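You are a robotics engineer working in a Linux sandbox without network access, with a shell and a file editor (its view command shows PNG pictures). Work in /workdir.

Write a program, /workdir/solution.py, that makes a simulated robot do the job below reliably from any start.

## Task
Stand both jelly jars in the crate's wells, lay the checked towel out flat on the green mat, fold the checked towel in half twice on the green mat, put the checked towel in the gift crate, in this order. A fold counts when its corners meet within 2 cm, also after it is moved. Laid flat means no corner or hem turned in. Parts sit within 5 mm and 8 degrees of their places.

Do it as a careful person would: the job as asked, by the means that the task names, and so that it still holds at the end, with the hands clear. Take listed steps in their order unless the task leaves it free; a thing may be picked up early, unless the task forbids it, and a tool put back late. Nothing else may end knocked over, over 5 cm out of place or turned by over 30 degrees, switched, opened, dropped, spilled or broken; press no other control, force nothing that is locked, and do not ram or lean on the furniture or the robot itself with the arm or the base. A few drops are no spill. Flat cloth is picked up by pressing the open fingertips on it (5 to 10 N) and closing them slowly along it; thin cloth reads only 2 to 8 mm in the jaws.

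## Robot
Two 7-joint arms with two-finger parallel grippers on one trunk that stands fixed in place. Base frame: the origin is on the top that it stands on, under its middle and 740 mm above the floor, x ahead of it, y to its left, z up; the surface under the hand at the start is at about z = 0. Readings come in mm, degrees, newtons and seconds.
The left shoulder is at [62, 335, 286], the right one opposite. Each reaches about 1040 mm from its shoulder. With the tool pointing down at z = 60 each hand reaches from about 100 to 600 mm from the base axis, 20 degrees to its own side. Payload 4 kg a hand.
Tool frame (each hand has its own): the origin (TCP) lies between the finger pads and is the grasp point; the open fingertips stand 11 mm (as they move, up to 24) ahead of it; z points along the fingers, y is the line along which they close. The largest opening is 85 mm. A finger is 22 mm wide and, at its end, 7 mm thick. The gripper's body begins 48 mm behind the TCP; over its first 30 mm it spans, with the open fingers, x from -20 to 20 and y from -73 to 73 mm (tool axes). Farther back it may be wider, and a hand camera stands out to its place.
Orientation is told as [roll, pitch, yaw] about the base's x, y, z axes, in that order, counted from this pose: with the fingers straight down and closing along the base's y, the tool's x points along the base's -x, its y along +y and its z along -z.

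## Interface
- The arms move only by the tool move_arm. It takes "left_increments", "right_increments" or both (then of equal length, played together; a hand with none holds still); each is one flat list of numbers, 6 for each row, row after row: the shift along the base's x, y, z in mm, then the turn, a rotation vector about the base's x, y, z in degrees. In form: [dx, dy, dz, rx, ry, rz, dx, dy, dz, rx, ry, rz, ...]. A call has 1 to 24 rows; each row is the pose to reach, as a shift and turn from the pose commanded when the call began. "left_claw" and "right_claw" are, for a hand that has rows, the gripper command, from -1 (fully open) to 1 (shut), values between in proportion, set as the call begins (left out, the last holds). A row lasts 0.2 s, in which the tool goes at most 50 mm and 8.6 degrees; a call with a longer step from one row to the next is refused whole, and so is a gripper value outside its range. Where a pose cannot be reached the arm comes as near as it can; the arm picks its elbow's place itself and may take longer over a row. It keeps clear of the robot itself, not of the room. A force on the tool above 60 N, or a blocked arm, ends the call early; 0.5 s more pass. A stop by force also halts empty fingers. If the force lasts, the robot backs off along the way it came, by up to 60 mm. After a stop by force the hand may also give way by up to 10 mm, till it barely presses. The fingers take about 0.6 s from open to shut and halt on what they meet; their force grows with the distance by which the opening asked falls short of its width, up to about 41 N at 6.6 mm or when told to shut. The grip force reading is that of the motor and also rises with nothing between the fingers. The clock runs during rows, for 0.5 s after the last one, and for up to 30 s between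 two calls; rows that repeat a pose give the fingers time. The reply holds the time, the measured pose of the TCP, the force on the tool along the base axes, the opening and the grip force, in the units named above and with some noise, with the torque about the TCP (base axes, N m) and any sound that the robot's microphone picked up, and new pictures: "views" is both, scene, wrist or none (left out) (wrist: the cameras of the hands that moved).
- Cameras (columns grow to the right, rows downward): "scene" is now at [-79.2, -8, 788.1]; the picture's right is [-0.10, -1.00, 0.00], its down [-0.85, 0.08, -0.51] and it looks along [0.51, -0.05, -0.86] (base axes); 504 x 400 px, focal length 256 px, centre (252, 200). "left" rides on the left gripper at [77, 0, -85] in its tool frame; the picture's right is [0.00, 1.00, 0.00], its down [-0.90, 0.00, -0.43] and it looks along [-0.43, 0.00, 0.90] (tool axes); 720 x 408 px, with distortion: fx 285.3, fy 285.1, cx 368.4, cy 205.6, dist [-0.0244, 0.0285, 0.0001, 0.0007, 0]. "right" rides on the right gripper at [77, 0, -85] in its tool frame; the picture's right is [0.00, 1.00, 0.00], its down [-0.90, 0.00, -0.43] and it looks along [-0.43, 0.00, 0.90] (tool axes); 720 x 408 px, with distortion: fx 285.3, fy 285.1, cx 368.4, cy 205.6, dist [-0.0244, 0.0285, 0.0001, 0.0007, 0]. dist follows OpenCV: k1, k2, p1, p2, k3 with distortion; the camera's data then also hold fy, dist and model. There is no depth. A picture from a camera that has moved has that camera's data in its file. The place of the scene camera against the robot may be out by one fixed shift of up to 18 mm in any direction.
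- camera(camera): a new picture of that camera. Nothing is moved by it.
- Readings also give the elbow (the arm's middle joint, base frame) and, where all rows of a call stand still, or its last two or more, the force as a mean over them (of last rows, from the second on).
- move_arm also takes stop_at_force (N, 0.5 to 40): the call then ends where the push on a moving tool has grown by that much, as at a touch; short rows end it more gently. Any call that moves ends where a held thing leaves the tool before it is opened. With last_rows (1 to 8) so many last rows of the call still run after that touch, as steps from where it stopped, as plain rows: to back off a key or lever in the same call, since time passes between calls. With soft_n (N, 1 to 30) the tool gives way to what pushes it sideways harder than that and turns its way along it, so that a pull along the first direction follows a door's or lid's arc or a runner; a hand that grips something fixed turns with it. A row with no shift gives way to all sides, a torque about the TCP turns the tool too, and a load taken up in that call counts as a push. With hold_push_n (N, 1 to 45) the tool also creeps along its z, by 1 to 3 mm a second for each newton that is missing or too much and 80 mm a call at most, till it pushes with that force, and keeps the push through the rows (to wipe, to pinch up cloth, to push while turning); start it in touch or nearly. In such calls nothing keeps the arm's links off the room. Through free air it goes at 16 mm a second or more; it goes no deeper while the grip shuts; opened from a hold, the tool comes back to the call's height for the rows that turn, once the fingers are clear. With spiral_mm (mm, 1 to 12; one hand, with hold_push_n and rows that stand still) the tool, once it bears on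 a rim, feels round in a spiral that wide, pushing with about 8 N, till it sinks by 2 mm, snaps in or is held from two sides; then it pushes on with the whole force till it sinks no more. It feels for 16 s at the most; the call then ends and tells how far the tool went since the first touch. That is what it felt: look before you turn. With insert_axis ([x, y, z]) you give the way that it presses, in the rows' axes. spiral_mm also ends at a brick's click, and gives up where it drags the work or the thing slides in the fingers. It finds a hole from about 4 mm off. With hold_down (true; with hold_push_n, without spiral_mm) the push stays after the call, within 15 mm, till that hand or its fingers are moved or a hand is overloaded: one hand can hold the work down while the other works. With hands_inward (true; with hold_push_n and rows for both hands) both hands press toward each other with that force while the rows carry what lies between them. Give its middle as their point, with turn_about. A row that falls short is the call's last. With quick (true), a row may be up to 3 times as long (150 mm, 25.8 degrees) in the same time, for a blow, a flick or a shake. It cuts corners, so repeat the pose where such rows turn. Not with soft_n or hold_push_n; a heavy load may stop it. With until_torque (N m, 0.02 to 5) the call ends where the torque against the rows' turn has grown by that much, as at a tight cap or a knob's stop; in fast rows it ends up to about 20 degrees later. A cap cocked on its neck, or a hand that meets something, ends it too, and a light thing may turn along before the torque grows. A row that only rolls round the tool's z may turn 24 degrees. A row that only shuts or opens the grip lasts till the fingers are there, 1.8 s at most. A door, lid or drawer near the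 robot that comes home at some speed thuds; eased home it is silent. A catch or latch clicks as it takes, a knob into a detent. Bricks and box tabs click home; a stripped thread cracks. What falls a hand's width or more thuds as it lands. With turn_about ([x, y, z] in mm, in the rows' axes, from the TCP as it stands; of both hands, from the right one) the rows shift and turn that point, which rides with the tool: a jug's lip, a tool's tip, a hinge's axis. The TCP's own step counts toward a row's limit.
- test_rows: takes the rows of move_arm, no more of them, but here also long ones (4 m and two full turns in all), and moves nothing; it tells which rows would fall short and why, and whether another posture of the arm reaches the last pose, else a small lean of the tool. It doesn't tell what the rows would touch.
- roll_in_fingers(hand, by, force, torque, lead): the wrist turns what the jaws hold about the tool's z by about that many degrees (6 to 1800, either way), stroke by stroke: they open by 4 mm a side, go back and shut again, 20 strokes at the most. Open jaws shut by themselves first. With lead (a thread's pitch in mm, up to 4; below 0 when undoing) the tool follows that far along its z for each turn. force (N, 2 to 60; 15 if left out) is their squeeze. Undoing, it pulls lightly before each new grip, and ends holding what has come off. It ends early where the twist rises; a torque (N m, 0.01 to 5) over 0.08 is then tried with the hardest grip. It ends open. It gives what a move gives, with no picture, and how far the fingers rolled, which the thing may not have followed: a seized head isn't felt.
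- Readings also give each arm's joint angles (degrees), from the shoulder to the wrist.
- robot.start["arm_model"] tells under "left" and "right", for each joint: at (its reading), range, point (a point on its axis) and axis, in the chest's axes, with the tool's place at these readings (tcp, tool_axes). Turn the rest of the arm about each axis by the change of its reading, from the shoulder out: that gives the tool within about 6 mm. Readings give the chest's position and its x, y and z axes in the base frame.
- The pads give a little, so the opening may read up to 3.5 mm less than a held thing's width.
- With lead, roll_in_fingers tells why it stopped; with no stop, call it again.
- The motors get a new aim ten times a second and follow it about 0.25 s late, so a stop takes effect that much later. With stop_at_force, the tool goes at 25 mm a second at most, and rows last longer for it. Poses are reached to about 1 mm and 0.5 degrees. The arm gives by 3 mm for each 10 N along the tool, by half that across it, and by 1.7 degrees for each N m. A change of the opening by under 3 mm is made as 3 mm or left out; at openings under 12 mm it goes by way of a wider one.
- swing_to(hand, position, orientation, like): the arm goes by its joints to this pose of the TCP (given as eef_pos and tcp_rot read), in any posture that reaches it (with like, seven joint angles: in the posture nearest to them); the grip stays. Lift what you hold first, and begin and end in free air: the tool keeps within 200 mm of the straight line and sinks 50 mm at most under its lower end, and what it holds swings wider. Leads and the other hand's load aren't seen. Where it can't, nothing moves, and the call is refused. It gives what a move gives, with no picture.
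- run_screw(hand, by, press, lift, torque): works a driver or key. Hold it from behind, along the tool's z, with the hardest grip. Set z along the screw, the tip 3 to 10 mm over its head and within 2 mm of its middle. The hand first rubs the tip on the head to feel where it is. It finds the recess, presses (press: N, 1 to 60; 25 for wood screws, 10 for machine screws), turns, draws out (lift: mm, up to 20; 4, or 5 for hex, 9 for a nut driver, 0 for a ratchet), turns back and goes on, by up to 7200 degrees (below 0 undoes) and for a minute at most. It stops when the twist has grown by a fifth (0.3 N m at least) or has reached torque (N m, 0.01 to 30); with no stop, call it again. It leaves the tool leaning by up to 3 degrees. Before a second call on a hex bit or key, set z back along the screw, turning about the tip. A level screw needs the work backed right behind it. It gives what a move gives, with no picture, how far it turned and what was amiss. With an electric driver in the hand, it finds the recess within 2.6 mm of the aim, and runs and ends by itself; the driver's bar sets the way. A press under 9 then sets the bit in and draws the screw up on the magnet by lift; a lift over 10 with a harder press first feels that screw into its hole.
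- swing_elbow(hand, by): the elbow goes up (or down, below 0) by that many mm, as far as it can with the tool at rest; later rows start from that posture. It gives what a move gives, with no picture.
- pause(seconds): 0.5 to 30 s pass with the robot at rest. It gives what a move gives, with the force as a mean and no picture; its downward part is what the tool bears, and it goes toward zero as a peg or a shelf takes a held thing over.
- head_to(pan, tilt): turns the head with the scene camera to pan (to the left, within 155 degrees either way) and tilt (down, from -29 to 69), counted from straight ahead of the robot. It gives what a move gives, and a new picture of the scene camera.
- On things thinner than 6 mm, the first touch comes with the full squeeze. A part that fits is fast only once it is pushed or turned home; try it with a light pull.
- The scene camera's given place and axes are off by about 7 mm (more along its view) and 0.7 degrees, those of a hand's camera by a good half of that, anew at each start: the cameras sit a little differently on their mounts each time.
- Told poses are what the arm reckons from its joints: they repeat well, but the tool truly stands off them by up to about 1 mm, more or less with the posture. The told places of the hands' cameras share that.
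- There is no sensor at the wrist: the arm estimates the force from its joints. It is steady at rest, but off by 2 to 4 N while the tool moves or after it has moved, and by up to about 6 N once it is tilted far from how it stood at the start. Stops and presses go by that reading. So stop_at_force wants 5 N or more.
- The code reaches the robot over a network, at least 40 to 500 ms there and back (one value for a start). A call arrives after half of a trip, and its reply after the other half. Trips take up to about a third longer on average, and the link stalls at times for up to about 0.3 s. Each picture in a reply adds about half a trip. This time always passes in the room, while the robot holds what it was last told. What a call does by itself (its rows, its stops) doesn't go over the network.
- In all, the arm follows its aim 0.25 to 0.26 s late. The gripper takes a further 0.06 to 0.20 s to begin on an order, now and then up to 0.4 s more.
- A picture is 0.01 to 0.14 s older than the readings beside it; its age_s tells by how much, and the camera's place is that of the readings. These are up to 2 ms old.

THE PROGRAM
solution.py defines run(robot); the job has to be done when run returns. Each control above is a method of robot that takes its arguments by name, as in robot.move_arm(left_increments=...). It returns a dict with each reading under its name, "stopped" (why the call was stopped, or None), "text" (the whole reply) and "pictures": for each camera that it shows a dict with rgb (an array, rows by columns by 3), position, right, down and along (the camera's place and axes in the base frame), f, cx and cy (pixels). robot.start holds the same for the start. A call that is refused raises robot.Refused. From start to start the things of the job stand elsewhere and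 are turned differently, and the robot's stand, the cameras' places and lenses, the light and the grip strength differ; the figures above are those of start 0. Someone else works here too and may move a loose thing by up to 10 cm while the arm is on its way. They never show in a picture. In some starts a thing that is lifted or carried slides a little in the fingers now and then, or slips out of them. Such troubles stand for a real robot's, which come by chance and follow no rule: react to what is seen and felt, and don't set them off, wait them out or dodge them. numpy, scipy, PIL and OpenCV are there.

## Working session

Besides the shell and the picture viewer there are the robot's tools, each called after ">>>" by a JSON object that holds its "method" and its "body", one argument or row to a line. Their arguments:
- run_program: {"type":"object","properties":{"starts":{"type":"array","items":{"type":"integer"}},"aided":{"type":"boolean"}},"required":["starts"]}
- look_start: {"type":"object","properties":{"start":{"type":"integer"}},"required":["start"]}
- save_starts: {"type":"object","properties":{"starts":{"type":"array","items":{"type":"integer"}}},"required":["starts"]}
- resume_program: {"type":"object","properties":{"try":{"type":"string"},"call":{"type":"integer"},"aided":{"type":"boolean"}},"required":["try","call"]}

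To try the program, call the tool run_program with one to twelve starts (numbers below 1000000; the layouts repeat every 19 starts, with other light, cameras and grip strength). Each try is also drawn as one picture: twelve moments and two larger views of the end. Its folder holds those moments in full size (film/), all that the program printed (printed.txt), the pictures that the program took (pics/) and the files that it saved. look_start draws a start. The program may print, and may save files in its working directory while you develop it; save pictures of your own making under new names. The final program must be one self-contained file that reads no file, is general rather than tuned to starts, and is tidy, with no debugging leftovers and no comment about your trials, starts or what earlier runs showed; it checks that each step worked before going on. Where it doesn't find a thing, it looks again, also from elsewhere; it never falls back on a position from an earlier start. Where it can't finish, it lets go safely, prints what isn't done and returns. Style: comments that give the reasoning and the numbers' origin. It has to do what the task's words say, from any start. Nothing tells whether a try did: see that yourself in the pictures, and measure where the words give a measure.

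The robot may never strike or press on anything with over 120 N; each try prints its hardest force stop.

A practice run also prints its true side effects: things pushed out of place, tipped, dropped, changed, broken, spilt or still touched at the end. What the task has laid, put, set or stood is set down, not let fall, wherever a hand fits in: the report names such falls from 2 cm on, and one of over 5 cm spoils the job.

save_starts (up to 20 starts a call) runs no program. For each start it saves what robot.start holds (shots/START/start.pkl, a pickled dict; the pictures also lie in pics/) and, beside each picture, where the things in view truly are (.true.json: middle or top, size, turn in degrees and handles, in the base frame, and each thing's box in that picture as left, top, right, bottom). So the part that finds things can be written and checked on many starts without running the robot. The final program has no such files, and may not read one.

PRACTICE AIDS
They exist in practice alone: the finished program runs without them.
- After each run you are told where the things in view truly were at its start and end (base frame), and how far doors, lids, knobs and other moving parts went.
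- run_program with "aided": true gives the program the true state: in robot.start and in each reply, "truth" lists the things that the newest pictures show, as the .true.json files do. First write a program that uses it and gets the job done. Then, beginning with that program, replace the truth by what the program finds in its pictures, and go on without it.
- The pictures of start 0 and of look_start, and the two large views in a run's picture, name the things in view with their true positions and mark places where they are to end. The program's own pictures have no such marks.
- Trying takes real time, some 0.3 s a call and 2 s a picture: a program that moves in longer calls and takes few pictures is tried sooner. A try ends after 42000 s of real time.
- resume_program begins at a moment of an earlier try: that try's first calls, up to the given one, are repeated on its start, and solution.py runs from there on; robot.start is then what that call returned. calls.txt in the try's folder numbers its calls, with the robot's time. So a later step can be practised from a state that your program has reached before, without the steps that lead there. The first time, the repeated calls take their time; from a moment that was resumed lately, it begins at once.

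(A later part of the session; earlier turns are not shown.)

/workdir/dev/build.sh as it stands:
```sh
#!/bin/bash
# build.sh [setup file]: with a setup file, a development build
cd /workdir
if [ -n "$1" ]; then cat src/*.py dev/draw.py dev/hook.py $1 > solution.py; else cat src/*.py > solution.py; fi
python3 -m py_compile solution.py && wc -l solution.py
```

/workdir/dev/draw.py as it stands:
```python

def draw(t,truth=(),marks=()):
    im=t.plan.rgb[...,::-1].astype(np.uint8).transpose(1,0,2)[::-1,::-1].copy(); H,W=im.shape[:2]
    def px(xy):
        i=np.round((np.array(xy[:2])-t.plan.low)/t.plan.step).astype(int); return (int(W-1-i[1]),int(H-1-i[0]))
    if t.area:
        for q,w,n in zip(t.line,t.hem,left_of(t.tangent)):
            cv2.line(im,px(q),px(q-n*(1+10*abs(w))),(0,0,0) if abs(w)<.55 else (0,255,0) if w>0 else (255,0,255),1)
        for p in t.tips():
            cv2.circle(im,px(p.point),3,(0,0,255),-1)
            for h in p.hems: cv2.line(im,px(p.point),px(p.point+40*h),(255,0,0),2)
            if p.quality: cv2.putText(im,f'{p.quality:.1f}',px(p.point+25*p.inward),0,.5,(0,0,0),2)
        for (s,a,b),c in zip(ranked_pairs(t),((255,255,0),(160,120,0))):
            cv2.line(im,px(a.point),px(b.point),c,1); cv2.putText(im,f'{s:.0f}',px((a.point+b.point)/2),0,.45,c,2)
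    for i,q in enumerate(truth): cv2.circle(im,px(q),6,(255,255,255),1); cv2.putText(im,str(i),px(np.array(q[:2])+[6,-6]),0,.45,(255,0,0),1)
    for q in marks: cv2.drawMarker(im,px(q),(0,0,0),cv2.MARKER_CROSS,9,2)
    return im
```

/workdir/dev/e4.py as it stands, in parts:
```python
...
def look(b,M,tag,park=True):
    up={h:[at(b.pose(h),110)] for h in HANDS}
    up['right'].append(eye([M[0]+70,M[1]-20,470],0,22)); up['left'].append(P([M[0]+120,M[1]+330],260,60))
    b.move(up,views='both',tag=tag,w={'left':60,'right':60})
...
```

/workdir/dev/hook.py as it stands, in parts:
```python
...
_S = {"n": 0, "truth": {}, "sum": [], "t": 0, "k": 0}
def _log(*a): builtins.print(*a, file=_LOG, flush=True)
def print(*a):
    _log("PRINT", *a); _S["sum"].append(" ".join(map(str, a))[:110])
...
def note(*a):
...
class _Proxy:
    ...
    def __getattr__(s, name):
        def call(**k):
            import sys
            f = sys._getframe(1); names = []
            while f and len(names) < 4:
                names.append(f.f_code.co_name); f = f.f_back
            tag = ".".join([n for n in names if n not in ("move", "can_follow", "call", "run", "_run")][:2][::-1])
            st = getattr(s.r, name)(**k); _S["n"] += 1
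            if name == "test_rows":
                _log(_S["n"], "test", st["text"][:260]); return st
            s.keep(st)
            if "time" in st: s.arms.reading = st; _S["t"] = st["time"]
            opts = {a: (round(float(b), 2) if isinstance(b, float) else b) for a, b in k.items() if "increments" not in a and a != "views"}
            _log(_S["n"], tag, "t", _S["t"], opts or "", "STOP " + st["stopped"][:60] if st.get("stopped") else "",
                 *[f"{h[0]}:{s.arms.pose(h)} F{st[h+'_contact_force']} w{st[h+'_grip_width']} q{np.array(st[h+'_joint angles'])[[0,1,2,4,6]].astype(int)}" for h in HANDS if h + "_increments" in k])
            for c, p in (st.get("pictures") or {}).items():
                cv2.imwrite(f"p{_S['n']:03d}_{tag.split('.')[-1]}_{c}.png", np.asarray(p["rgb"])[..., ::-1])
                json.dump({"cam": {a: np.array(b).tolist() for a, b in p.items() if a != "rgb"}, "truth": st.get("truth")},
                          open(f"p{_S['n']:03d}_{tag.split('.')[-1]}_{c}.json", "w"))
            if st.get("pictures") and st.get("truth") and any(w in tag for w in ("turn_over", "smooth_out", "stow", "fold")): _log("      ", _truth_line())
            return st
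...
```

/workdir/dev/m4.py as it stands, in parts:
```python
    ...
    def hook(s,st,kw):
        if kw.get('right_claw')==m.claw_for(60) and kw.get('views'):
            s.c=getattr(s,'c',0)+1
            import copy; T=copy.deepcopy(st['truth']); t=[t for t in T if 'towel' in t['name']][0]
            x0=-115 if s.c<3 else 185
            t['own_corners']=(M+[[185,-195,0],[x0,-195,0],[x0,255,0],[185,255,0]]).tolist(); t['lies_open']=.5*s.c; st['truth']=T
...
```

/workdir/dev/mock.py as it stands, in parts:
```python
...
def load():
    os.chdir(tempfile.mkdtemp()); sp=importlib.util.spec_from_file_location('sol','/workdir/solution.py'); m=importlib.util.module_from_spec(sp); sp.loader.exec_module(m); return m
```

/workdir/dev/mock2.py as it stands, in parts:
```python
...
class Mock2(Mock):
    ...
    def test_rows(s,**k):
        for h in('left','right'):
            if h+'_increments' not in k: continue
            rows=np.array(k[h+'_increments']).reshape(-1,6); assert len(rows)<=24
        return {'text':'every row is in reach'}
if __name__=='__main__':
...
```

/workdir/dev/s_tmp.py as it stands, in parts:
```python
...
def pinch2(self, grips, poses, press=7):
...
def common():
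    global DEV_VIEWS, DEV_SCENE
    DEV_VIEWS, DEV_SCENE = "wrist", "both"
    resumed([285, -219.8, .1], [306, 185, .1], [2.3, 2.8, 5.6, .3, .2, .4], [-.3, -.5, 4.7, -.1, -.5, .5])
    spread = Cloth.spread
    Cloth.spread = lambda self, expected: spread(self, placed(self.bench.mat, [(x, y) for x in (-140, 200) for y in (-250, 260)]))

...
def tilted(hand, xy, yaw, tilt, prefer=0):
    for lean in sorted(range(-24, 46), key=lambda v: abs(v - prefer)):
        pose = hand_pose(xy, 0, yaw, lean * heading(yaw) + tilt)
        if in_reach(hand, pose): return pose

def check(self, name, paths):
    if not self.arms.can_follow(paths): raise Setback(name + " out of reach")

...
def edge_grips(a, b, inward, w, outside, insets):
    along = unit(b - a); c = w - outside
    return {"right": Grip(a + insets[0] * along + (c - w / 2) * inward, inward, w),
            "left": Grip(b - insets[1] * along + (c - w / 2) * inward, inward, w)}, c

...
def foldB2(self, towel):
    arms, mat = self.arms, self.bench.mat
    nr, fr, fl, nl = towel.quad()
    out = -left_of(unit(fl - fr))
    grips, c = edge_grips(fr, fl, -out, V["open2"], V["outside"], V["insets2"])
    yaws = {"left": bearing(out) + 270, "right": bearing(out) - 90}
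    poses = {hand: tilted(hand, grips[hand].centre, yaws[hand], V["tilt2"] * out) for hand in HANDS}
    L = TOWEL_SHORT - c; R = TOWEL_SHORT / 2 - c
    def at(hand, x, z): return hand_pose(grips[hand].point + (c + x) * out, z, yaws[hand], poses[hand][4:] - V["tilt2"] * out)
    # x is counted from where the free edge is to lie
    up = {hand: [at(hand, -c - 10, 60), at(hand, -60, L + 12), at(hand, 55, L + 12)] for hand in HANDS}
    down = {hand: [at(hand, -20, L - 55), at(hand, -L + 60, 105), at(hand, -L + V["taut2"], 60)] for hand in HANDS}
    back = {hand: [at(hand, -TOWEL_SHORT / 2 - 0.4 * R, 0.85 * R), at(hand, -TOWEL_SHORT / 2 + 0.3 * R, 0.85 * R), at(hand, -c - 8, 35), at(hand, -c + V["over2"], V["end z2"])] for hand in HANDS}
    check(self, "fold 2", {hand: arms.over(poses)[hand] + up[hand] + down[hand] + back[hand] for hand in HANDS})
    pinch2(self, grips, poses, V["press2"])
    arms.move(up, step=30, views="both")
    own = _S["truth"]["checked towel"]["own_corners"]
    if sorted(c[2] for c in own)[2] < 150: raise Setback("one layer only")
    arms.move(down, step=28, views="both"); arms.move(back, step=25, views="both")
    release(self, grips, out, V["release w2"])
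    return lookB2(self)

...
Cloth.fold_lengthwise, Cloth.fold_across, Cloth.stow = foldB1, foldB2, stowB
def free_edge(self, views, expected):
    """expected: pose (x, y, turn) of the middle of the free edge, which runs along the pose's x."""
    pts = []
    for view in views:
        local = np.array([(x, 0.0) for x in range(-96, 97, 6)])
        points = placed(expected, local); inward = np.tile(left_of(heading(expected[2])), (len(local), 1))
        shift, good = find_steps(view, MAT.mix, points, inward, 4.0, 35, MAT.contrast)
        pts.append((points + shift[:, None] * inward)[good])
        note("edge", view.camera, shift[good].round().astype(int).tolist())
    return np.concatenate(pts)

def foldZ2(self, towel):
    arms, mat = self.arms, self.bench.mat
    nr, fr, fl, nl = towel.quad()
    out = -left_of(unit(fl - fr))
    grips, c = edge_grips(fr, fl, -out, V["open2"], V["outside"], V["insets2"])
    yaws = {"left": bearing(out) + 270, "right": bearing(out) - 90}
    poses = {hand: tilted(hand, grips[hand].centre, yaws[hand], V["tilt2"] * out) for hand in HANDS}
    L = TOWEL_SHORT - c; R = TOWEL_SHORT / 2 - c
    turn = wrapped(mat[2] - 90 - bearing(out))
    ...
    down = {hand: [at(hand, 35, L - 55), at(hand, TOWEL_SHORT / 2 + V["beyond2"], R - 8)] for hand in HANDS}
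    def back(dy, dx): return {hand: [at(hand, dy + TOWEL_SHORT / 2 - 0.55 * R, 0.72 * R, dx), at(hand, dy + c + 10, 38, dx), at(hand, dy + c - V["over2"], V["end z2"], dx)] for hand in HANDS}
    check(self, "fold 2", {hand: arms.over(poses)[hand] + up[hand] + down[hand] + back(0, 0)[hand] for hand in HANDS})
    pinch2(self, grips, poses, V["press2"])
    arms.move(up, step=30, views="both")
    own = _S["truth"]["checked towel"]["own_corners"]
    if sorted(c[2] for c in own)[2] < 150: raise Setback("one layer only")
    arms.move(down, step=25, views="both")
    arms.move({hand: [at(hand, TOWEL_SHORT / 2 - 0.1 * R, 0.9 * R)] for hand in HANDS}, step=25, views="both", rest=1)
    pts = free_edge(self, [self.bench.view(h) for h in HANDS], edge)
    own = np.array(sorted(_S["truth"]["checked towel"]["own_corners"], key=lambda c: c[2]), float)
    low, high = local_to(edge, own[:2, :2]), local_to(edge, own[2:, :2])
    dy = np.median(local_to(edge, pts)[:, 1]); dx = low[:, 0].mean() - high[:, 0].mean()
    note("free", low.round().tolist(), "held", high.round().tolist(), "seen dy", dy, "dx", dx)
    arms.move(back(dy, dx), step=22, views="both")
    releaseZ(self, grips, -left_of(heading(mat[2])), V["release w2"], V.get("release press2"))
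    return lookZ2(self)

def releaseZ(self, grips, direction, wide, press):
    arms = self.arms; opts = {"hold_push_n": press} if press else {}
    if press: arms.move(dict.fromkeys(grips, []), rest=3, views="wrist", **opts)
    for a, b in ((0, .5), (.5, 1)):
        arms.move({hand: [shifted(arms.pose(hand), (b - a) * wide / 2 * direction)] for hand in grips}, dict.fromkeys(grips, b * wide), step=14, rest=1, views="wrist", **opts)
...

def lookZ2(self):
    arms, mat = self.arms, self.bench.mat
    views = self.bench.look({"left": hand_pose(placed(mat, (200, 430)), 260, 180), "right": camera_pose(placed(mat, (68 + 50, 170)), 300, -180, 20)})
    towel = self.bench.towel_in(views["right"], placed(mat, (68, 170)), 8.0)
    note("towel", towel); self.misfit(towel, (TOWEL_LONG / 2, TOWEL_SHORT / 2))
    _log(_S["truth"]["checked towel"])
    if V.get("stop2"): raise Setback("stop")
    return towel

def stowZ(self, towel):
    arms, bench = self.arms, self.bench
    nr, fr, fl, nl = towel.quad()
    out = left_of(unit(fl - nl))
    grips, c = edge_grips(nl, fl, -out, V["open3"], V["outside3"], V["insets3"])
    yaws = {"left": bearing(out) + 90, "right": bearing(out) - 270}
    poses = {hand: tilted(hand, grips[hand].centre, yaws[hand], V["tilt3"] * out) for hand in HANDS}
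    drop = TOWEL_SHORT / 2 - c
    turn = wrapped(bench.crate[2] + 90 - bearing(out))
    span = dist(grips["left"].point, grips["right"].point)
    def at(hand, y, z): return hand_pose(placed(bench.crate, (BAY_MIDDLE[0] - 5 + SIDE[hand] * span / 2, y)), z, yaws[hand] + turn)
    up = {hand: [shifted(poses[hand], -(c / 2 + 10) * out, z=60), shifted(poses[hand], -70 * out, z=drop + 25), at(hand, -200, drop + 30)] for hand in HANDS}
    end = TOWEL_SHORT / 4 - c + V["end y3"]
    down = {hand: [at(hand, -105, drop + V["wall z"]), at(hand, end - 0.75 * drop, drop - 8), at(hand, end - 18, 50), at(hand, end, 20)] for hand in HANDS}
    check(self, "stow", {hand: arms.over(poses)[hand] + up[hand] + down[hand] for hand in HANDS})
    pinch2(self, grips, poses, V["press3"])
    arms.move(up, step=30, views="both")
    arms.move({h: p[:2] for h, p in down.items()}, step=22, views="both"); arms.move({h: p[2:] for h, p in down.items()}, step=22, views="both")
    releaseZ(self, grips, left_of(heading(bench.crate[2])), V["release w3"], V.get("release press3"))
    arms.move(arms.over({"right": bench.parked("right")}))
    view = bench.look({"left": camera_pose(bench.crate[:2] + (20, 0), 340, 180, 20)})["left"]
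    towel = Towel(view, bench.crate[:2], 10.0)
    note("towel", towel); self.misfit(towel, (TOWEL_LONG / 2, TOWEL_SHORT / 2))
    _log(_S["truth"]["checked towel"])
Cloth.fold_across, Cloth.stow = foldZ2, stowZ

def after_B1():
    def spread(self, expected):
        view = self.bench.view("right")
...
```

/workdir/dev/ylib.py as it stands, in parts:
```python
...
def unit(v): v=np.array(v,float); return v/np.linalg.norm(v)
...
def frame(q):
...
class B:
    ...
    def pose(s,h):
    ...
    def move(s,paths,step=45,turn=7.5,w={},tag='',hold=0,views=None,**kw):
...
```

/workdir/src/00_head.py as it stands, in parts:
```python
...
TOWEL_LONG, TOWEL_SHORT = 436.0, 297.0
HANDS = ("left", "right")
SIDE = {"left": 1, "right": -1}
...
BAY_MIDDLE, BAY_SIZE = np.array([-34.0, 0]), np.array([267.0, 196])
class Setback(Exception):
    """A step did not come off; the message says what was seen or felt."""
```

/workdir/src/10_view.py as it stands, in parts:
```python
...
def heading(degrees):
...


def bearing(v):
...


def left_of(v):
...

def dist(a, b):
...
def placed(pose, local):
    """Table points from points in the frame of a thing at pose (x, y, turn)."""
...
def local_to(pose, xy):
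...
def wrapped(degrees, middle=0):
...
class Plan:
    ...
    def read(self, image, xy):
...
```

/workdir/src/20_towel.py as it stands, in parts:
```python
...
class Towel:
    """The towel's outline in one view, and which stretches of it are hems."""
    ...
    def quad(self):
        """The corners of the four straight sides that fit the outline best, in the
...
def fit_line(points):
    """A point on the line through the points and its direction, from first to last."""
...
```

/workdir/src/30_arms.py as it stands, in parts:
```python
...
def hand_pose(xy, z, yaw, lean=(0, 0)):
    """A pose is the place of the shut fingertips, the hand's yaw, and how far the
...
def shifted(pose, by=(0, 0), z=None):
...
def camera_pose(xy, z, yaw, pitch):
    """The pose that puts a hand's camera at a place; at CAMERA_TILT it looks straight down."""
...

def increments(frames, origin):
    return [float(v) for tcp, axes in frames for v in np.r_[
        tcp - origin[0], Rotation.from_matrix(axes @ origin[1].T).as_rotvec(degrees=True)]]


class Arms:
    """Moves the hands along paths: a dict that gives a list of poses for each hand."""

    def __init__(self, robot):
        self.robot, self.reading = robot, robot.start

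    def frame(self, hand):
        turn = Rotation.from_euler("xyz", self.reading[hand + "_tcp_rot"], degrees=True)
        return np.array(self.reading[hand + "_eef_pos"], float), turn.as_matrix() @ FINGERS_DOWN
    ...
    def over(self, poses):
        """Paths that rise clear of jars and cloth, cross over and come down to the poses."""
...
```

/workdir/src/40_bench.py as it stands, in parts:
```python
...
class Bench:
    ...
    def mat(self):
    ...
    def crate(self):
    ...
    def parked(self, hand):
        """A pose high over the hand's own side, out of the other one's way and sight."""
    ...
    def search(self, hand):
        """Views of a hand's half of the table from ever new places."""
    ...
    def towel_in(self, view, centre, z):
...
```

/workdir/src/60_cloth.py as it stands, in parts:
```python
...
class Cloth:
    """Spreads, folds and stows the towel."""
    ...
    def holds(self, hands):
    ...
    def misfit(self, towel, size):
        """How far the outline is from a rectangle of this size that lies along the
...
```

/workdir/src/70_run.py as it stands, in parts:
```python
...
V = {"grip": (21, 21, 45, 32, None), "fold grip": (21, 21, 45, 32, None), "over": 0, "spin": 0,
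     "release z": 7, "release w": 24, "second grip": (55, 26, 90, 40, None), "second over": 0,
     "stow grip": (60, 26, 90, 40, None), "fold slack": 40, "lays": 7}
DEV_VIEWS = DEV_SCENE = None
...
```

View /workdir/view/m.png

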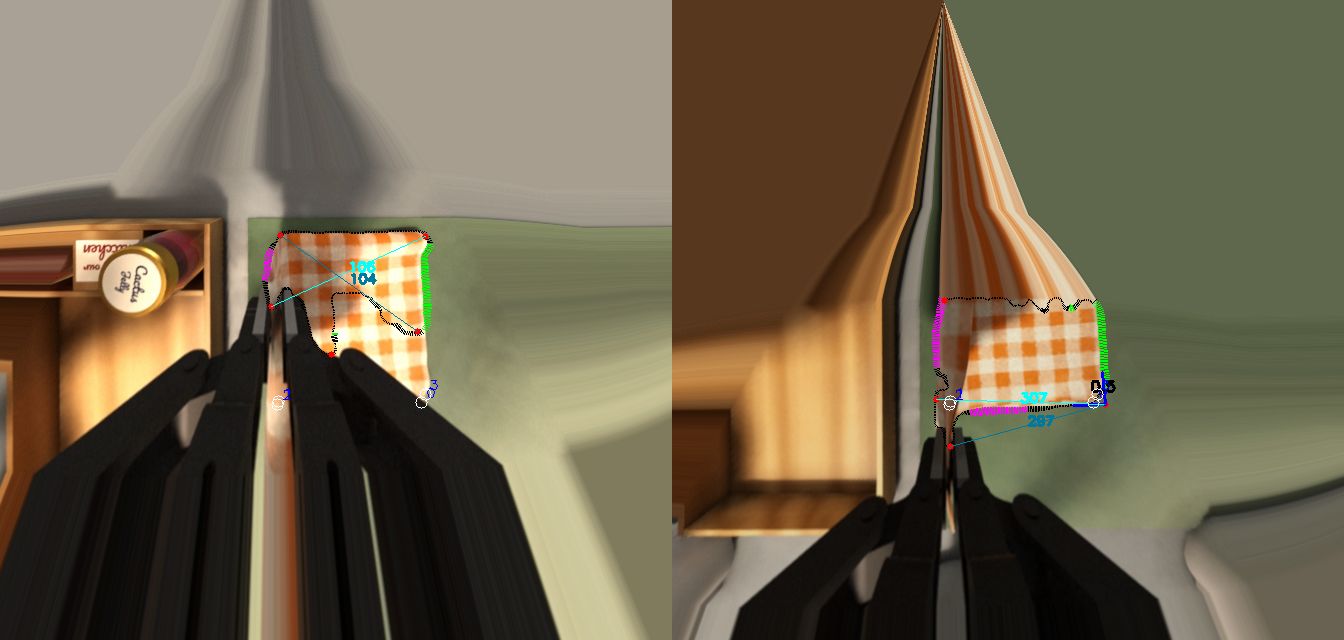

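```bash
cd /workdir; python3 - <<'EOF'
s=open('dev/x10.py').read()
a=s.index('def free_edge'); b=s.index('def foldZ2')
s=s[:a]+'''def free_corner(self, expected):
    towels = [self.bench.towel_in(self.bench.view(h), expected[:2], 4.0) for h in HANDS]
    line, tangent = (np.concatenate([getattr(t, n)[~t.cut] for t in towels]) for n in ("line", "tangent"))
    local, along = local_to(expected, line), heading(expected[2])
    edge = (tangent @ along > 0.9) & (np.abs(local[:, 1]) < 60) & (np.abs(local[:, 0] - TOWEL_LONG / 4) < 100)
    point, direction = fit_line(line[edge]); direction *= np.sign(direction @ along)
    local = local_to(np.r_[point, bearing(direction)], line)
    side = (tangent @ left_of(direction) < -0.9) & (np.abs(local[:, 1] - 35) < 25) & (np.abs(local_to(expected, line)[:, 0]) < 40)
    note("edge points", edge.sum(), side.sum())
    return np.r_[point + np.median(local[side, 0]) * direction, bearing(direction)]

'''+s[b:]
a=s.index('    def back(dy, dx)'); b=s.index('    pinch2(self, grips, poses, V["press2"])')
s=s[:a]+'''    corner = np.r_[placed(edge, (-span / 2 - V["insets2"][0], 0)), edge[2]]
    def on(corner, hand, y, z): return hand_pose(placed(corner, (V["insets2"][0] + (hand == "left") * span, y)), z, yaws[hand] + turn + corner[2] - edge[2])
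    def back(corner): return {hand: [on(corner, hand, TOWEL_SHORT / 2 - 0.6 * R, 0.72 * R), on(corner, hand, c + 8, 38), on(corner, hand, c - V["over2"], V["end z2"])] for hand in HANDS}
    check(self, "fold 2", {hand: arms.over(poses)[hand] + up[hand] + down[hand] + back(corner)[hand] for hand in HANDS})
'''+s[b:]
a=s.index('    pts = free_edge'); b=s.index('    releaseZ(self, grips, -left_of')
s=s[:a]+'''    seen = free_corner(self, corner)
    note("corner expected", corner, "seen", seen)
    arms.move(back(seen), step=22, views="both")
'''+s[b:]
a=s.index('def stowZ'); b=s.index('Cloth.fold_across, Cloth.stow = foldZ2')
s=s[:a]+'''def carry(self, towel, goal, into):
    arms, bench = self.arms, self.bench
    nr, fr, fl, nl = towel.quad()
    out = left_of(unit(fl - nl))
    grips, c = edge_grips(nl, fl, -out, V["open3"], V["outside3"], V["insets3"])
    yaws = {"left": bearing(out) + 90, "right": bearing(out) - 270}
    poses = {hand: tilted(hand, grips[hand].centre, yaws[hand], V["tilt3"] * out) for hand in HANDS}
    drop = TOWEL_SHORT / 2 - c
    turn = wrapped(goal[2] + 90 - bearing(out))
    span = dist(grips["left"].point, grips["right"].point)
    def at(hand, y, z): return hand_pose(placed(goal, (SIDE[hand] * span / 2, y)), z, yaws[hand] + turn)
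    end = TOWEL_SHORT / 4 - c
    up = {hand: [shifted(poses[hand], -(c / 2 + 10) * out, z=60), shifted(poses[hand], -85 * out, z=drop + 22)] for hand in HANDS}
    if into:
        for hand in HANDS: up[hand] += [at(hand, -200, drop + 30)]
        down = {hand: [at(hand, -105, drop + V["wall z"]), at(hand, end - 0.75 * drop, drop - 8), at(hand, end - 18, 50), at(hand, end, 20)] for hand in HANDS}
    else:
        down = {hand: [at(hand, end - 1.2 * drop, drop + 18), at(hand, end - 0.7 * drop, drop - 25), at(hand, end - 18, 38), at(hand, end, 14)] for hand in HANDS}
    check(self, "carry", {hand: arms.over(poses)[hand] + up[hand] + down[hand] for hand in HANDS})
    pinch2(self, grips, poses, V["press3"])
    arms.move(up, step=30, views="wrist")
    arms.move({h: p[:2] for h, p in down.items()}, step=22, views="wrist"); arms.move({h: p[2:] for h, p in down.items()}, step=22, views="wrist")
    releaseZ(self, grips, left_of(heading(goal[2])), V["release w3"], V.get("release press3"))

def stowZ(self, towel):
    arms, bench = self.arms, self.bench
    if V.get("relay"):
        carry(self, towel, np.r_[placed(bench.mat, (68, 170)), bench.mat[2]], False)
        towel = lookZ2(self)
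    carry(self, towel, np.r_[placed(bench.crate, (BAY_MIDDLE[0] - 5, V["end y3"])), bench.crate[2]], True)
    view = bench.look({"left": camera_pose(bench.crate[:2] + (60, 20), 340, 180, 15), "right": bench.parked("right")})["left"]
    towel = Towel(view, bench.crate[:2], 10.0)
    note("towel", towel); self.misfit(towel, (TOWEL_LONG / 2, TOWEL_SHORT / 2))
'''+s[b:]
s=s.replace('    _log(_S["truth"]["checked towel"])\n','')
open('dev/x10.py','w').write(s)
s=open('dev/hook.py').read()
s=s.replace('("turn_over", "smooth_out", "stow", "fold")','("turn_over", "smooth_out", "stow", "fold", "carry")')
open('dev/hook.py','w').write(s)
EOF
cat > dev/s7.py <<'EOF'
def setup(k):
    common(); after_B1()
    V.update({"inset": 25, "open1": 56, "lean1": 0,
              "open2": 39, "outside": 5, "insets2": (28, 26), "press2": 9, "tilt2": 5, "run2": 12, "beyond2": 15, "over2": 2, "end z2": 14, "release w2": 46, "release press2": 4,
              "relay": True, "open3": 44, "outside3": 6, "insets3": (27, 27), "press3": 8, "tilt3": 6, "end y3": 10, "wall z": 15, "release w3": 40})
EOF
cat > dev/cl.py <<'EOF'
import sys,re
# compact log: cl.py run [from]
L=open(f'/workdir/runs/{sys.argv[1]}/log.txt').read().split('\n'); out=[]
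for l in L:
    m=re.match(r'(\d+) (\S+) t ',l)
    if m:
        hs=re.findall(r'([lr]):\[([^\]]*)\] F\[([^\]]*)\] w(\S+)',l)
        st=re.search(r'STOP.{40}',l)
        out.append(f"{m[1]} {m[2].split('.')[-1]} "+' '.join(h+str([round(float(v)) for v in p.split()[:3]]).replace(' ','')+'w'+w for h,p,f,w in hs)+(st[0] if st else ''))
    elif l.startswith('   ') and 'own' in l: out[-1]+=' '+re.search(r'own (.*?\]\])',l)[1].replace(' ','')+' d'+re.search(r'd03 (\d+)',l)[1]+','+re.search(r'd12 (\d+)',l)[1]+','+re.search(r'dmax (\d+)',l)[1]
    elif 'every row is' not in l: out.append(re.sub(' +',' ',l)[:200])
print('\n'.join(out[int(sys.argv[2]) if len(sys.argv)>2 else 0:]))
EOF
cat dev/x8.py dev/x9.py dev/x10.py dev/s7.py > dev/s_tmp.py; dev/build.sh dev/s_tmp.py
```

```text
1753 solution.py
```

>>> {"method": "resume_program", "body": {
  "try": "015_start5",
  "call": 120,
  "aided": true
}}

```text
start 5: the program ran to its end; ended at 302 s after 2 calls; force stops 0; side effects: none; picture: runs/017_start5/film.png
truly, at the start (base frame, mm): cactus jelly jar middle [276.0, 435.0, 41.0], turned -103.0 degrees; cactus jelly jar middle [405.0, 373.0, 41.0], turned 177.0 degrees; checked towel middle [578.0, -328.0, 23.0], its own corners [[662.0, -442.0, 20.0], [566.0, -426.0, 1.0], [465.0, -234.0, 9.0], [634.0, -407.0, 37.0]], 21% lying open; green mat top [285.0, -220.0, 2.0], turned 90.0 degrees; gift crate top [269.0, 185.0, 5.0], turned 90.0 degrees; gift crate middle [303.0, 185.0, 20.0], turned 90.0 degrees
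truly, at the end (base frame, mm): cactus jelly jar middle [445.0, 251.0, 46.0], turned -126.0 degrees; cactus jelly jar middle [446.0, 116.0, 46.0], turned 170.0 degrees; checked towel middle [311.0, -98.0, 4.0], its own corners [[163.0, -199.0, 16.0], [453.0, -200.0, 3.0], [463.0, -195.0, 3.0], [169.0, -198.0, 10.0]], 52% lying open; green mat top [285.0, -220.0, 2.0], turned 90.0 degrees; gift crate top [272.0, 185.0, 5.0], turned 90.0 degrees; gift crate middle [306.0, 185.0, 20.0], turned 90.0 degrees
0.51 | Not done: fold 2 out of reach | sim 302s wall 7s
```

```bash
cd /workdir; python3 dev/cl.py 017_start5 4
```

```text
(no output)
```

```bash
cd /workdir; cut -c1-300 runs/017_start5/log.txt | head -3
```

```text
TOWEL 0 area 0.51 open 0.52 top 16.0 own [[163, -199, 16], [453, -200, 3], [463, -195, 3], [169, -198, 10]] d03 9 d12 11 d01 290 d23 294 dmax 300
1 test left hand would fall short: row 7 (row 7: joint 7 at its end (1 is at the shoulder); short by 10.0 mm and 0.0 degrees; another posture of the arm reaches the last pose)
PRINT Not done: fold 2 out of reach
```

```bash
cd /workdir; python3 - <<'EOF'
import pickle
s=pickle.load(open('shots/0/start.pkl','rb'))
for h in ('left','right'): print(h,s['arm_model'][h]['range'],s['arm_model'][h]['at'])
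EOF
cat runs/006_start*/log.txt | grep -o "l:\[[^]]*\] F[^q]*q\[[^]]*\]" | sed 's/.*q\[//; s/\]//' | awk '{print $5}' | sort -n | sed -n '1,3p;$p'
cat runs/006_start*/log.txt | grep -o "r:\[[^]]*\] F[^q]*q\[[^]]*\]" | sed 's/.*q\[//; s/\]//' | awk '{print $5}' | sort -n | sed -n '1,3p;$p'; grep -h "test .*short" runs/00[56]_start*/log.txt | grep -o "\(left\|right\) hand would\|joint [0-9, ]* at its end\|row [0-9]*: [a-z ]*" | sed 's/row [0-9]*: //' | sort | uniq -c | sort -rn | head -20
```

```text
left [[-175.0, 175.0], [-126.0, 126.0], [-175.0, 175.0], [2.0, 145.0], [-175.0, 175.0], [-117.0, 117.0], [-175.0, 175.0]] [25.11, 13.34, -18.42, 85.86, 4.21, 81.47, 136.32]
right [[-175.0, 175.0], [-126.0, 126.0], [-175.0, 175.0], [2.0, 145.0], [-175.0, 175.0], [-117.0, 117.0], [-175.0, 175.0]] [-31.17, 39.61, -62.98, 81.19, 35.17, 80.27, 147.97]
      2 the arm would meet the other arm
      2 left hand would
```

```bash
cd /workdir; cat > dev/s8.py <<'EOF'
def setup(k):
    global _run
    def _run(robot):
        arms = Arms(robot)
        def show(tag, h): builtins.print(tag, arms.pose(h)[:4].round(), np.array(arms.reading[h + "_joint angles"]).round())
        def test(h, path):
            rows = arms.rows({h: path}, 120, 60)
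            builtins.print("  ", robot.test_rows(**{h + "_increments": increments(map(tool_frame, rows[h]), arms.frame(h))})["text"][:150])
        for h, y, park in (("left", -100, hand_pose((420, -600), 300, -90)), ("right", -100, hand_pose((420, 400), 300, 90))):
            other, = set(HANDS) - {h}
            arms.move({other: [park], h: [hand_pose((440, y), 160, 130 * SIDE[h])]})
            for yaw in (200, 240, 270, 300):
                path = [hand_pose((440, y), 160, yaw * SIDE[h])]
                test(h, path)
                try: arms.move({h: path})
                except Setback as e: builtins.print(e)
                show(yaw, h)
            arms.move({h: [hand_pose((440, y), 160, 130 * SIDE[h])]})
EOF
dev/build.sh dev/s8.py
```

```text
1440 solution.py
```

>>> {"method": "run_program", "body": {
  "starts": [0],
  "aided": true
}}

```text
start 0: the program ran to its end; ended at 34 s after 20 calls; force stops 0; side effects: none; picture: runs/018_start0/film.png
truly, at the start (base frame, mm): cactus jelly jar middle [569.0, 264.0, 41.0], turned -40.0 degrees; cactus jelly jar middle [441.0, 357.0, 41.0], turned 64.0 degrees; checked towel middle [578.0, -309.0, 25.0], its own corners [[684.0, -408.0, 25.0], [593.0, -399.0, 1.0], [488.0, -209.0, 1.0], [617.0, -369.0, 46.0]], 19% lying open; green mat top [285.0, -220.0, 2.0], turned 90.0 degrees; gift crate top [269.0, 185.0, 5.0], turned 90.0 degrees; gift crate middle [303.0, 185.0, 20.0], turned 90.0 degrees
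truly, at the end (base frame, mm): cactus jelly jar middle [569.0, 264.0, 41.0], turned -40.0 degrees; cactus jelly jar middle [441.0, 357.0, 41.0], turned 64.0 degrees; checked towel middle [578.0, -309.0, 25.0], its own corners [[684.0, -408.0, 25.0], [593.0, -399.0, 1.0], [488.0, -209.0, 1.0], [617.0, -369.0, 46.0]], 19% lying open; green mat top [285.0, -220.0, 2.0], turned 90.0 degrees; gift crate top [269.0, 185.0, 5.0], turned 90.0 degrees; gift crate middle [303.0, 185.0, 20.0], turned 90.0 degrees; press lid middle [347.0, 565.0, 21.0], turned 90.0 degrees; press lever middle [190.0, 530.0, 25.0], turned 180.0 degrees
   every row is in reach
200 [ 439. -100.  161.  200.] [ 62.  43.  26.  69. -18.  72. -56.]
   every row is in reach
240 [440. -99. 159. 240.] [ 65.  44.  34.  70. -24.  73. -92.]
   every row is in reach
270 [ 440. -100.  161.  270.] [  69.   46.   42.   70.  -30.   75. -118.]
   every row is in reach
300 [ 440. -100.  159.  300.] [  72.   48.   49.   70.  -34.   77. -146.]
   every row is in reach
200 [ 440.  -99.  160. -200.] [ 18.  27. -20.  97.  11.  57. -61.]
   every row is in reach
240 [ 440. -100.  159. -240.] [ 25.  26.  -9.  97.   5.  57. -96.]
   every row is in reach
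270 [ 440. -100.  160. -270.] [  30.   26.   -1.   98.    0.   56. -122.]
   every row is in reach
300 [ 440. -100.  160. -300.] [  34.   26.    4.   98.   -2.   57. -149.]
 | sim 34s wall 61s
```

```bash
cd /workdir; python3 - <<'EOF'
s=open('src/30_arms.py').read()
a=s.index('def increments'); b=s.index('class Arms')
s=s[:a]+'''def increments(frames, origin):
    """Rows for the robot. Turns are counted on past half a circle, so that the
    way from row to row is the short one."""
    rows, last = [], np.zeros(3)
    for tcp, axes in frames:
        turn = Rotation.from_matrix(axes @ origin[1].T).as_rotvec(degrees=True)
        last = min(turn, turn - 360 * unit(turn), key=lambda option: dist(option, last))
        rows += [*(tcp - origin[0]), *last]
    return [float(value) for value in rows]


'''+s[b:]
open('src/30_arms.py','w').write(s)
EOF
cat dev/x8.py dev/x9.py dev/x10.py dev/s7.py > dev/s_tmp.py; dev/build.sh dev/s_tmp.py
```

```text
1759 solution.py
```

>>> {"method": "resume_program", "body": {
  "try": "015_start5",
  "call": 120,
  "aided": true
}}

```text
start 5: the program ran to its end; ended at 328 s after 14 calls; force stops 0; side effects: none; picture: runs/019_start5/film.png
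truly, at the start (base frame, mm): cactus jelly jar middle [276.0, 435.0, 41.0], turned -103.0 degrees; cactus jelly jar middle [405.0, 373.0, 41.0], turned 177.0 degrees; checked towel middle [578.0, -328.0, 23.0], its own corners [[662.0, -442.0, 20.0], [566.0, -426.0, 1.0], [465.0, -234.0, 9.0], [634.0, -407.0, 37.0]], 21% lying open; green mat top [285.0, -220.0, 2.0], turned 90.0 degrees; gift crate top [269.0, 185.0, 5.0], turned 90.0 degrees; gift crate middle [303.0, 185.0, 20.0], turned 90.0 degrees
truly, at the end (base frame, mm): cactus jelly jar middle [445.0, 251.0, 46.0], turned -126.0 degrees; cactus jelly jar middle [446.0, 116.0, 46.0], turned 170.0 degrees; checked towel middle [381.0, -134.0, 19.0], its own corners [[239.0, -154.0, 3.0], [256.0, -138.0, 15.0], [487.0, -122.0, 5.0], [287.0, -152.0, 7.0]], 22% lying open; green mat top [285.0, -220.0, 2.0], turned 90.0 degrees; gift crate top [272.0, 185.0, 5.0], turned 90.0 degrees; gift crate middle [306.0, 185.0, 20.0], turned 90.0 degrees
0.51 | Not done: one layer only | sim 328s wall 305s
```

```bash
cd /workdir; python3 dev/cl.py 019_start5 4
```

```text
5 pinch2 l[444,-6,3]w39.2 r[449,-174,3]w39.2 [[163,-199,16],[454,-200,3],[463,-195,3],[169,-198,10]] d9,10,300
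6 pinch2 l[443,-6,4]w31.2 r[446,-174,4]w31.5 [[164,-199,16],[454,-199,3],[462,-195,3],[170,-198,10]] d9,9,298
7 pinch2 l[434,-6,4]w22.0 r[440,-175,4]w22.0 [[164,-199,16],[450,-200,3],[452,-195,3],[169,-198,10]] d8,5,288
8 pinch2 l[428,-8,4]w13.2 r[436,-174,5]w13.2 [[164,-199,16],[440,-199,3],[444,-193,3],[169,-198,10]] d8,7,280
9 pinch2 l[423,-7,5]w2.0 r[425,-174,5]w3.5 [[164,-199,16],[426,-190,4],[439,-193,3],[170,-198,10]] d9,13,275
10 pinch2 l[420,-6,22]w2.0 r[424,-177,23]w1.5
11 foldZ2 l[437,-136,275]w1.5 r[269,-137,275]w1.5 [[235,-152,7],[255,-137,273],[518,-127,79],[287,-152,7]] d52,327,327
PRINT Not done: one layer only
12 let_go l[438,-136,56]w1.5 r[269,-137,55]w1.5
13 let_go l[438,-136,57]w45.5 r[269,-137,55]w45.2
14 let_go l[437,-136,139]w45.5 r[269,-138,140]w45.2
```

```bash
cd /workdir; python3 - <<'EOF'
s=open('dev/x10.py').read()
s='''def straddle(self, grips, yaws, thick, press):
    arms = self.arms
    def at(hand, part, z):
        grip = grips[hand]; w = grip.opening * (1 - part)
        tilt = min(np.degrees(thick / (w + 7)), V["most tilt"] * thick)
        return shifted(tilted(hand, grip.centre + part * grip.slide * grip.inward, yaws[hand], -tilt * grip.inward), z=z)
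    arms.move(arms.over({hand: at(hand, 0, 70) for hand in grips}), {hand: grip.opening for hand, grip in grips.items()})
    arms.move({hand: [at(hand, 0, 8 + thick / 2)] for hand in grips}, step=35)
    arms.move(dict.fromkeys(grips, []), rest=3, hold_push_n=press, views=DEV_VIEWS)
    for part in V["parts"]:
        arms.move({hand: [at(hand, part, arms.pose(hand)[2])] for hand in grips},
                  {hand: grip.opening * (1 - part) for hand, grip in grips.items()}, rest=1 + 2 * (part == 1), hold_push_n=press, views=DEV_VIEWS)
    arms.move({hand: [shifted(arms.pose(hand), z=28)] for hand in grips}, step=15)
    if not self.holds(grips): raise Setback("the fingers shut on nothing")

'''+s
s=s.replace('pinch2(self, grips, poses, V["press2"])','straddle(self, grips, yaws, V["thick2"], V["press2"])').replace('pinch2(self, grips, poses, V["press3"])','straddle(self, grips, yaws, V["thick3"], V["press3"])')
open('dev/x10.py','w').write(s)
EOF
cat > dev/s7.py <<'EOF'
def setup(k):
    common(); after_B1()
    V.update({"inset": 25, "open1": 56, "lean1": 0, "most tilt": 1.8, "parts": (.22, .45, .7, 1), "thick2": 2.8, "thick3": 5.2,
              "open2": 50, "outside": 4, "insets2": (28, 26), "press2": 12, "tilt2": 4, "run2": 12, "beyond2": 15, "over2": 2, "end z2": 14, "release w2": 54, "release press2": 4,
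              "relay": True, "open3": 48, "outside3": 4, "insets3": (27, 27), "press3": 10, "tilt3": 6, "end y3": 10, "wall z": 15, "release w3": 44})
EOF
cat dev/x8.py dev/x9.py dev/x10.py dev/s7.py > dev/s_tmp.py; dev/build.sh dev/s_tmp.py
```

```text
1774 solution.py
```

>>> {"method": "resume_program", "body": {
  "try": "015_start5",
  "call": 120,
  "aided": true
}}

```text
start 5: the program ran to its end; ended at 376 s after 42 calls; force stops 0; side effects: none; picture: runs/020_start5/film.png
truly, at the start (base frame, mm): cactus jelly jar middle [276.0, 435.0, 41.0], turned -103.0 degrees; cactus jelly jar middle [405.0, 373.0, 41.0], turned 177.0 degrees; checked towel middle [578.0, -328.0, 23.0], its own corners [[662.0, -442.0, 20.0], [566.0, -426.0, 1.0], [465.0, -234.0, 9.0], [634.0, -407.0, 37.0]], 21% lying open; green mat top [285.0, -220.0, 2.0], turned 90.0 degrees; gift crate top [269.0, 185.0, 5.0], turned 90.0 degrees; gift crate middle [303.0, 185.0, 20.0], turned 90.0 degrees
truly, at the end (base frame, mm): cactus jelly jar middle [445.0, 251.0, 46.0], turned -126.0 degrees; cactus jelly jar middle [446.0, 116.0, 46.0], turned 170.0 degrees; checked towel middle [352.0, -64.0, 7.0], its own corners [[240.0, -96.0, 3.0], [252.0, -106.0, 10.0], [258.0, -118.0, 6.0], [267.0, -143.0, 3.0]], 28% lying open; green mat top [285.0, -220.0, 2.0], turned 90.0 degrees; gift crate top [272.0, 185.0, 5.0], turned 90.0 degrees; gift crate middle [306.0, 185.0, 20.0], turned 90.0 degrees
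0.51 | 0.23[36,8,14,23] | 0.27[55,8,18,30] | Not done: stopped in row 2 (left hand): the held thing left the tool; the commanded pose is now the measured o | sim 376s wall 730s
```

```bash
cd /workdir; python3 dev/cl.py 020_start5 4
```

```text
5 straddle l[438,-7,1]w50.8 r[442,-175,0]w51.2 [[163,-199,16],[453,-200,3],[463,-195,3],[169,-198,10]] d9,11,300
6 straddle l[436,-7,2]w39.5 r[441,-175,2]w40.0 [[167,-199,16],[456,-198,4],[461,-195,3],[170,-197,11]] d6,6,294
7 straddle l[428,-6,4]w28.0 r[433,-175,4]w27.2 [[168,-198,16],[447,-198,15],[446,-195,5],[171,-197,12]] d5,10,279
8 straddle l[415,-7,4]w14.0 r[422,-175,4]w13.5 [[168,-198,16],[428,-198,7],[428,-194,3],[171,-197,12]] d5,6,260
9 straddle l[410,-8,5]w3.5 r[418,-175,5]w6.5 [[168,-198,16],[421,-198,8],[421,-194,4],[171,-197,12]] d5,6,253
10 straddle l[405,-8,22]w2.8 r[412,-175,21]w4.5
11 foldZ2 l[437,-135,263]w2.5 r[270,-139,264]w4.5 [[247,-126,8],[246,-140,268],[256,-140,262],[260,-150,5]] d27,12,264
12 foldZ2 l[437,40,94]w2.5 r[269,38,94]w4.5 [[252,-119,3],[246,36,97],[255,36,91],[264,-145,3]] d29,11,205
13 foldZ2 l[437,14,92]w2.5 r[268,14,92]w4.5 [[252,-119,3],[245,12,96],[254,13,90],[264,-145,3]] d29,11,183
NOTE edge points 94 26
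NOTE corner expected [ 240.3 -124.9 0.1] seen [ 253.1 -166.2 9.4]
14 foldZ2 l[440,-91,15]w2.5 r[274,-118,15]w4.5 [[250,-125,3],[251,-124,18],[261,-121,13],[267,-148,3]] d29,12,33
15 releaseZ l[441,-92,13]w2.5 r[274,-118,10]w4.5 [[250,-125,3],[251,-123,13],[261,-121,8],[267,-148,3]] d29,11,31
16 releaseZ l[442,-105,12]w27.5 r[272,-132,10]w27.5 [[250,-127,3],[255,-142,14],[261,-128,7],[275,-152,3]] d35,17,35
17 releaseZ l[442,-118,8]w54.5 r[272,-145,7]w54.5 [[249,-128,3],[253,-142,16],[259,-131,8],[276,-152,3]] d36,15,36
18 releaseZ l[442,-118,75]w54.5 r[272,-146,75]w54.5 [[249,-128,3],[254,-137,13],[261,-135,9],[276,-152,3]] d36,8,36
19 look l[484,210,260]w85.2 r[367,-49,172]w85.2
TOWEL 19 area 0.23 open 0.25 top 31.0 own [[249, -128, 3], [254, -137, 13], [261, -135, 9], [276, -152, 3]] d03 36 d12 8 d01 14 d23 23 dmax 36
NOTE quad [[245.0, -131.0], [469.0, -159.0], [460.0, -9.0], [231.0, -14.0]] sides [225.3 149.9 228.9 117.9] lacking [ 4.1 26.5 1.9 4.5] area 0.915
21 straddle l[434,-30,69]w48.5 r[258,-34,70]w48.5
22 straddle l[434,-30,11]w48.5 r[259,-34,10]w48.5
23 straddle l[433,-31,3]w48.8 r[259,-34,2]w48.8 [[249,-128,3],[254,-137,13],[261,-135,9],[276,-152,3]] d36,8,36
24 straddle l[434,-30,4]w37.5 r[259,-36,4]w38.5 [[249,-128,3],[253,-133,13],[260,-134,10],[276,-152,3]] d36,8,36
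25 straddle l[435,-42,5]w26.0 r[259,-42,5]w26.5 [[249,-128,3],[253,-134,12],[260,-134,10],[276,-152,3]] d36,7,36
26 straddle l[434,-48,5]w16.0 r[258,-52,6]w14.8 [[247,-130,3],[251,-139,13],[258,-137,9],[276,-152,3]] d36,8,36
27 straddle l[434,-55,5]w14.5 r[259,-56,9]w7.2 [[246,-135,3],[248,-139,13],[255,-136,9],[275,-156,3]] d36,9,36
28 straddle l[433,-56,24]w14.0 r[260,-61,22]w4.0
29 carry l[435,-115,127]w14.0 r[260,-118,127]w4.0 [[241,-108,7],[248,-140,37],[253,-139,26],[273,-149,3]] d52,12,52
30 carry l[440,-93,80]w14.0 r[265,-92,79]w4.0 [[242,-114,3],[254,-136,5],[258,-137,6],[273,-150,3]] d48,4,48
31 carry l[440,-19,13]w14.5 r[266,-20,18]w4.5 [[241,-95,3],[250,-111,7],[256,-114,6],[267,-143,3]] d55,7,55
32 releaseZ l[440,-8,14]w22.5 r[265,-8,14]w22.5 [[241,-95,3],[251,-109,8],[257,-115,6],[267,-143,3]] d55,9,55
33 releaseZ l[441,4,13]w44.5 r[266,3,14]w44.5 [[241,-95,3],[252,-109,8],[257,-115,6],[267,-143,3]] d55,8,55
34 releaseZ l[440,3,76]w44.5 r[266,2,75]w44.5 [[241,-95,3],[252,-109,8],[257,-115,6],[267,-143,3]] d55,8,55
35 look l[484,210,260]w85.2 r[367,-50,172]w85.2
TOWEL 35 area 0.27 open 0.28 top 21.0 own [[241, -95, 3], [252, -109, 8], [257, -115, 6], [267, -143, 3]] d03 55 d12 8 d01 18 d23 30 dmax 55
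NOTE quad [[242.0, -135.0], [469.0, -151.0], [467.0, 8.0], [246.0, 23.0]] sides [227.7 159.7 221.3 158.8] lacking [ 9.4 21.2 2.6 3.5] area 1.064
37 straddle l[439,-9,70]w48.5 r[272,2,70]w48.5
38 straddle l[439,-10,10]w48.5 r[272,1,10]w48.5
39 straddle l[439,-10,3]w48.5 r[272,1,2]w48.8 [[241,-95,3],[252,-109,8],[257,-115,6],[267,-143,3]] d55,8,55
40 straddle l[440,-12,4]w38.5 r[272,1,4]w38.8 [[241,-95,3],[253,-103,9],[258,-115,6],[267,-143,3]] d55,13,55
41 straddle l[438,-20,5]w25.5 r[272,-8,6]w24.8STOP stopped in row 2 (left hand): the held  [[241,-95,3],[252,-104,9],[258,-116,6],[267,-143,3]] d55,14,55
PRINT Not done: stopped in row 2 (left hand): the held thing left the tool; the commanded pose is now the measured one
42 let_go l[440,-20,140]w25.5 r[272,-8,140]w27.5
```

```bash
cd /workdir/runs/020_start5; python3 - <<'EOF'
import cv2,numpy as np
fs=['p005_straddle_left','p007_straddle_left','p008_straddle_left','p009_straddle_left','p005_straddle_right','p007_straddle_right','p008_straddle_right','p009_straddle_right']
ims=[]
for f in fs:
    im=cv2.imread(f+'.png')[60:360,220:520]; im=cv2.resize(im,None,fx=1.1,fy=1.1,interpolation=cv2.INTER_CUBIC); cv2.putText(im,f,(4,14),0,.5,(0,255,255),1); ims.append(im)
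top=np.vstack([np.hstack(ims[i:i+4]) for i in (0,4)])
b=[cv2.resize(cv2.imread(f+'.png'),(660,374),interpolation=cv2.INTER_AREA) for f in ('p011_foldZ2_left','p013_foldZ2_left','p013_foldZ2_right','p019_look_right')]
cv2.imwrite('/workdir/view/m.png',np.vstack([top,np.hstack(b[:2]),np.hstack(b[2:])]))
EOF
```

```text
(no output)
```

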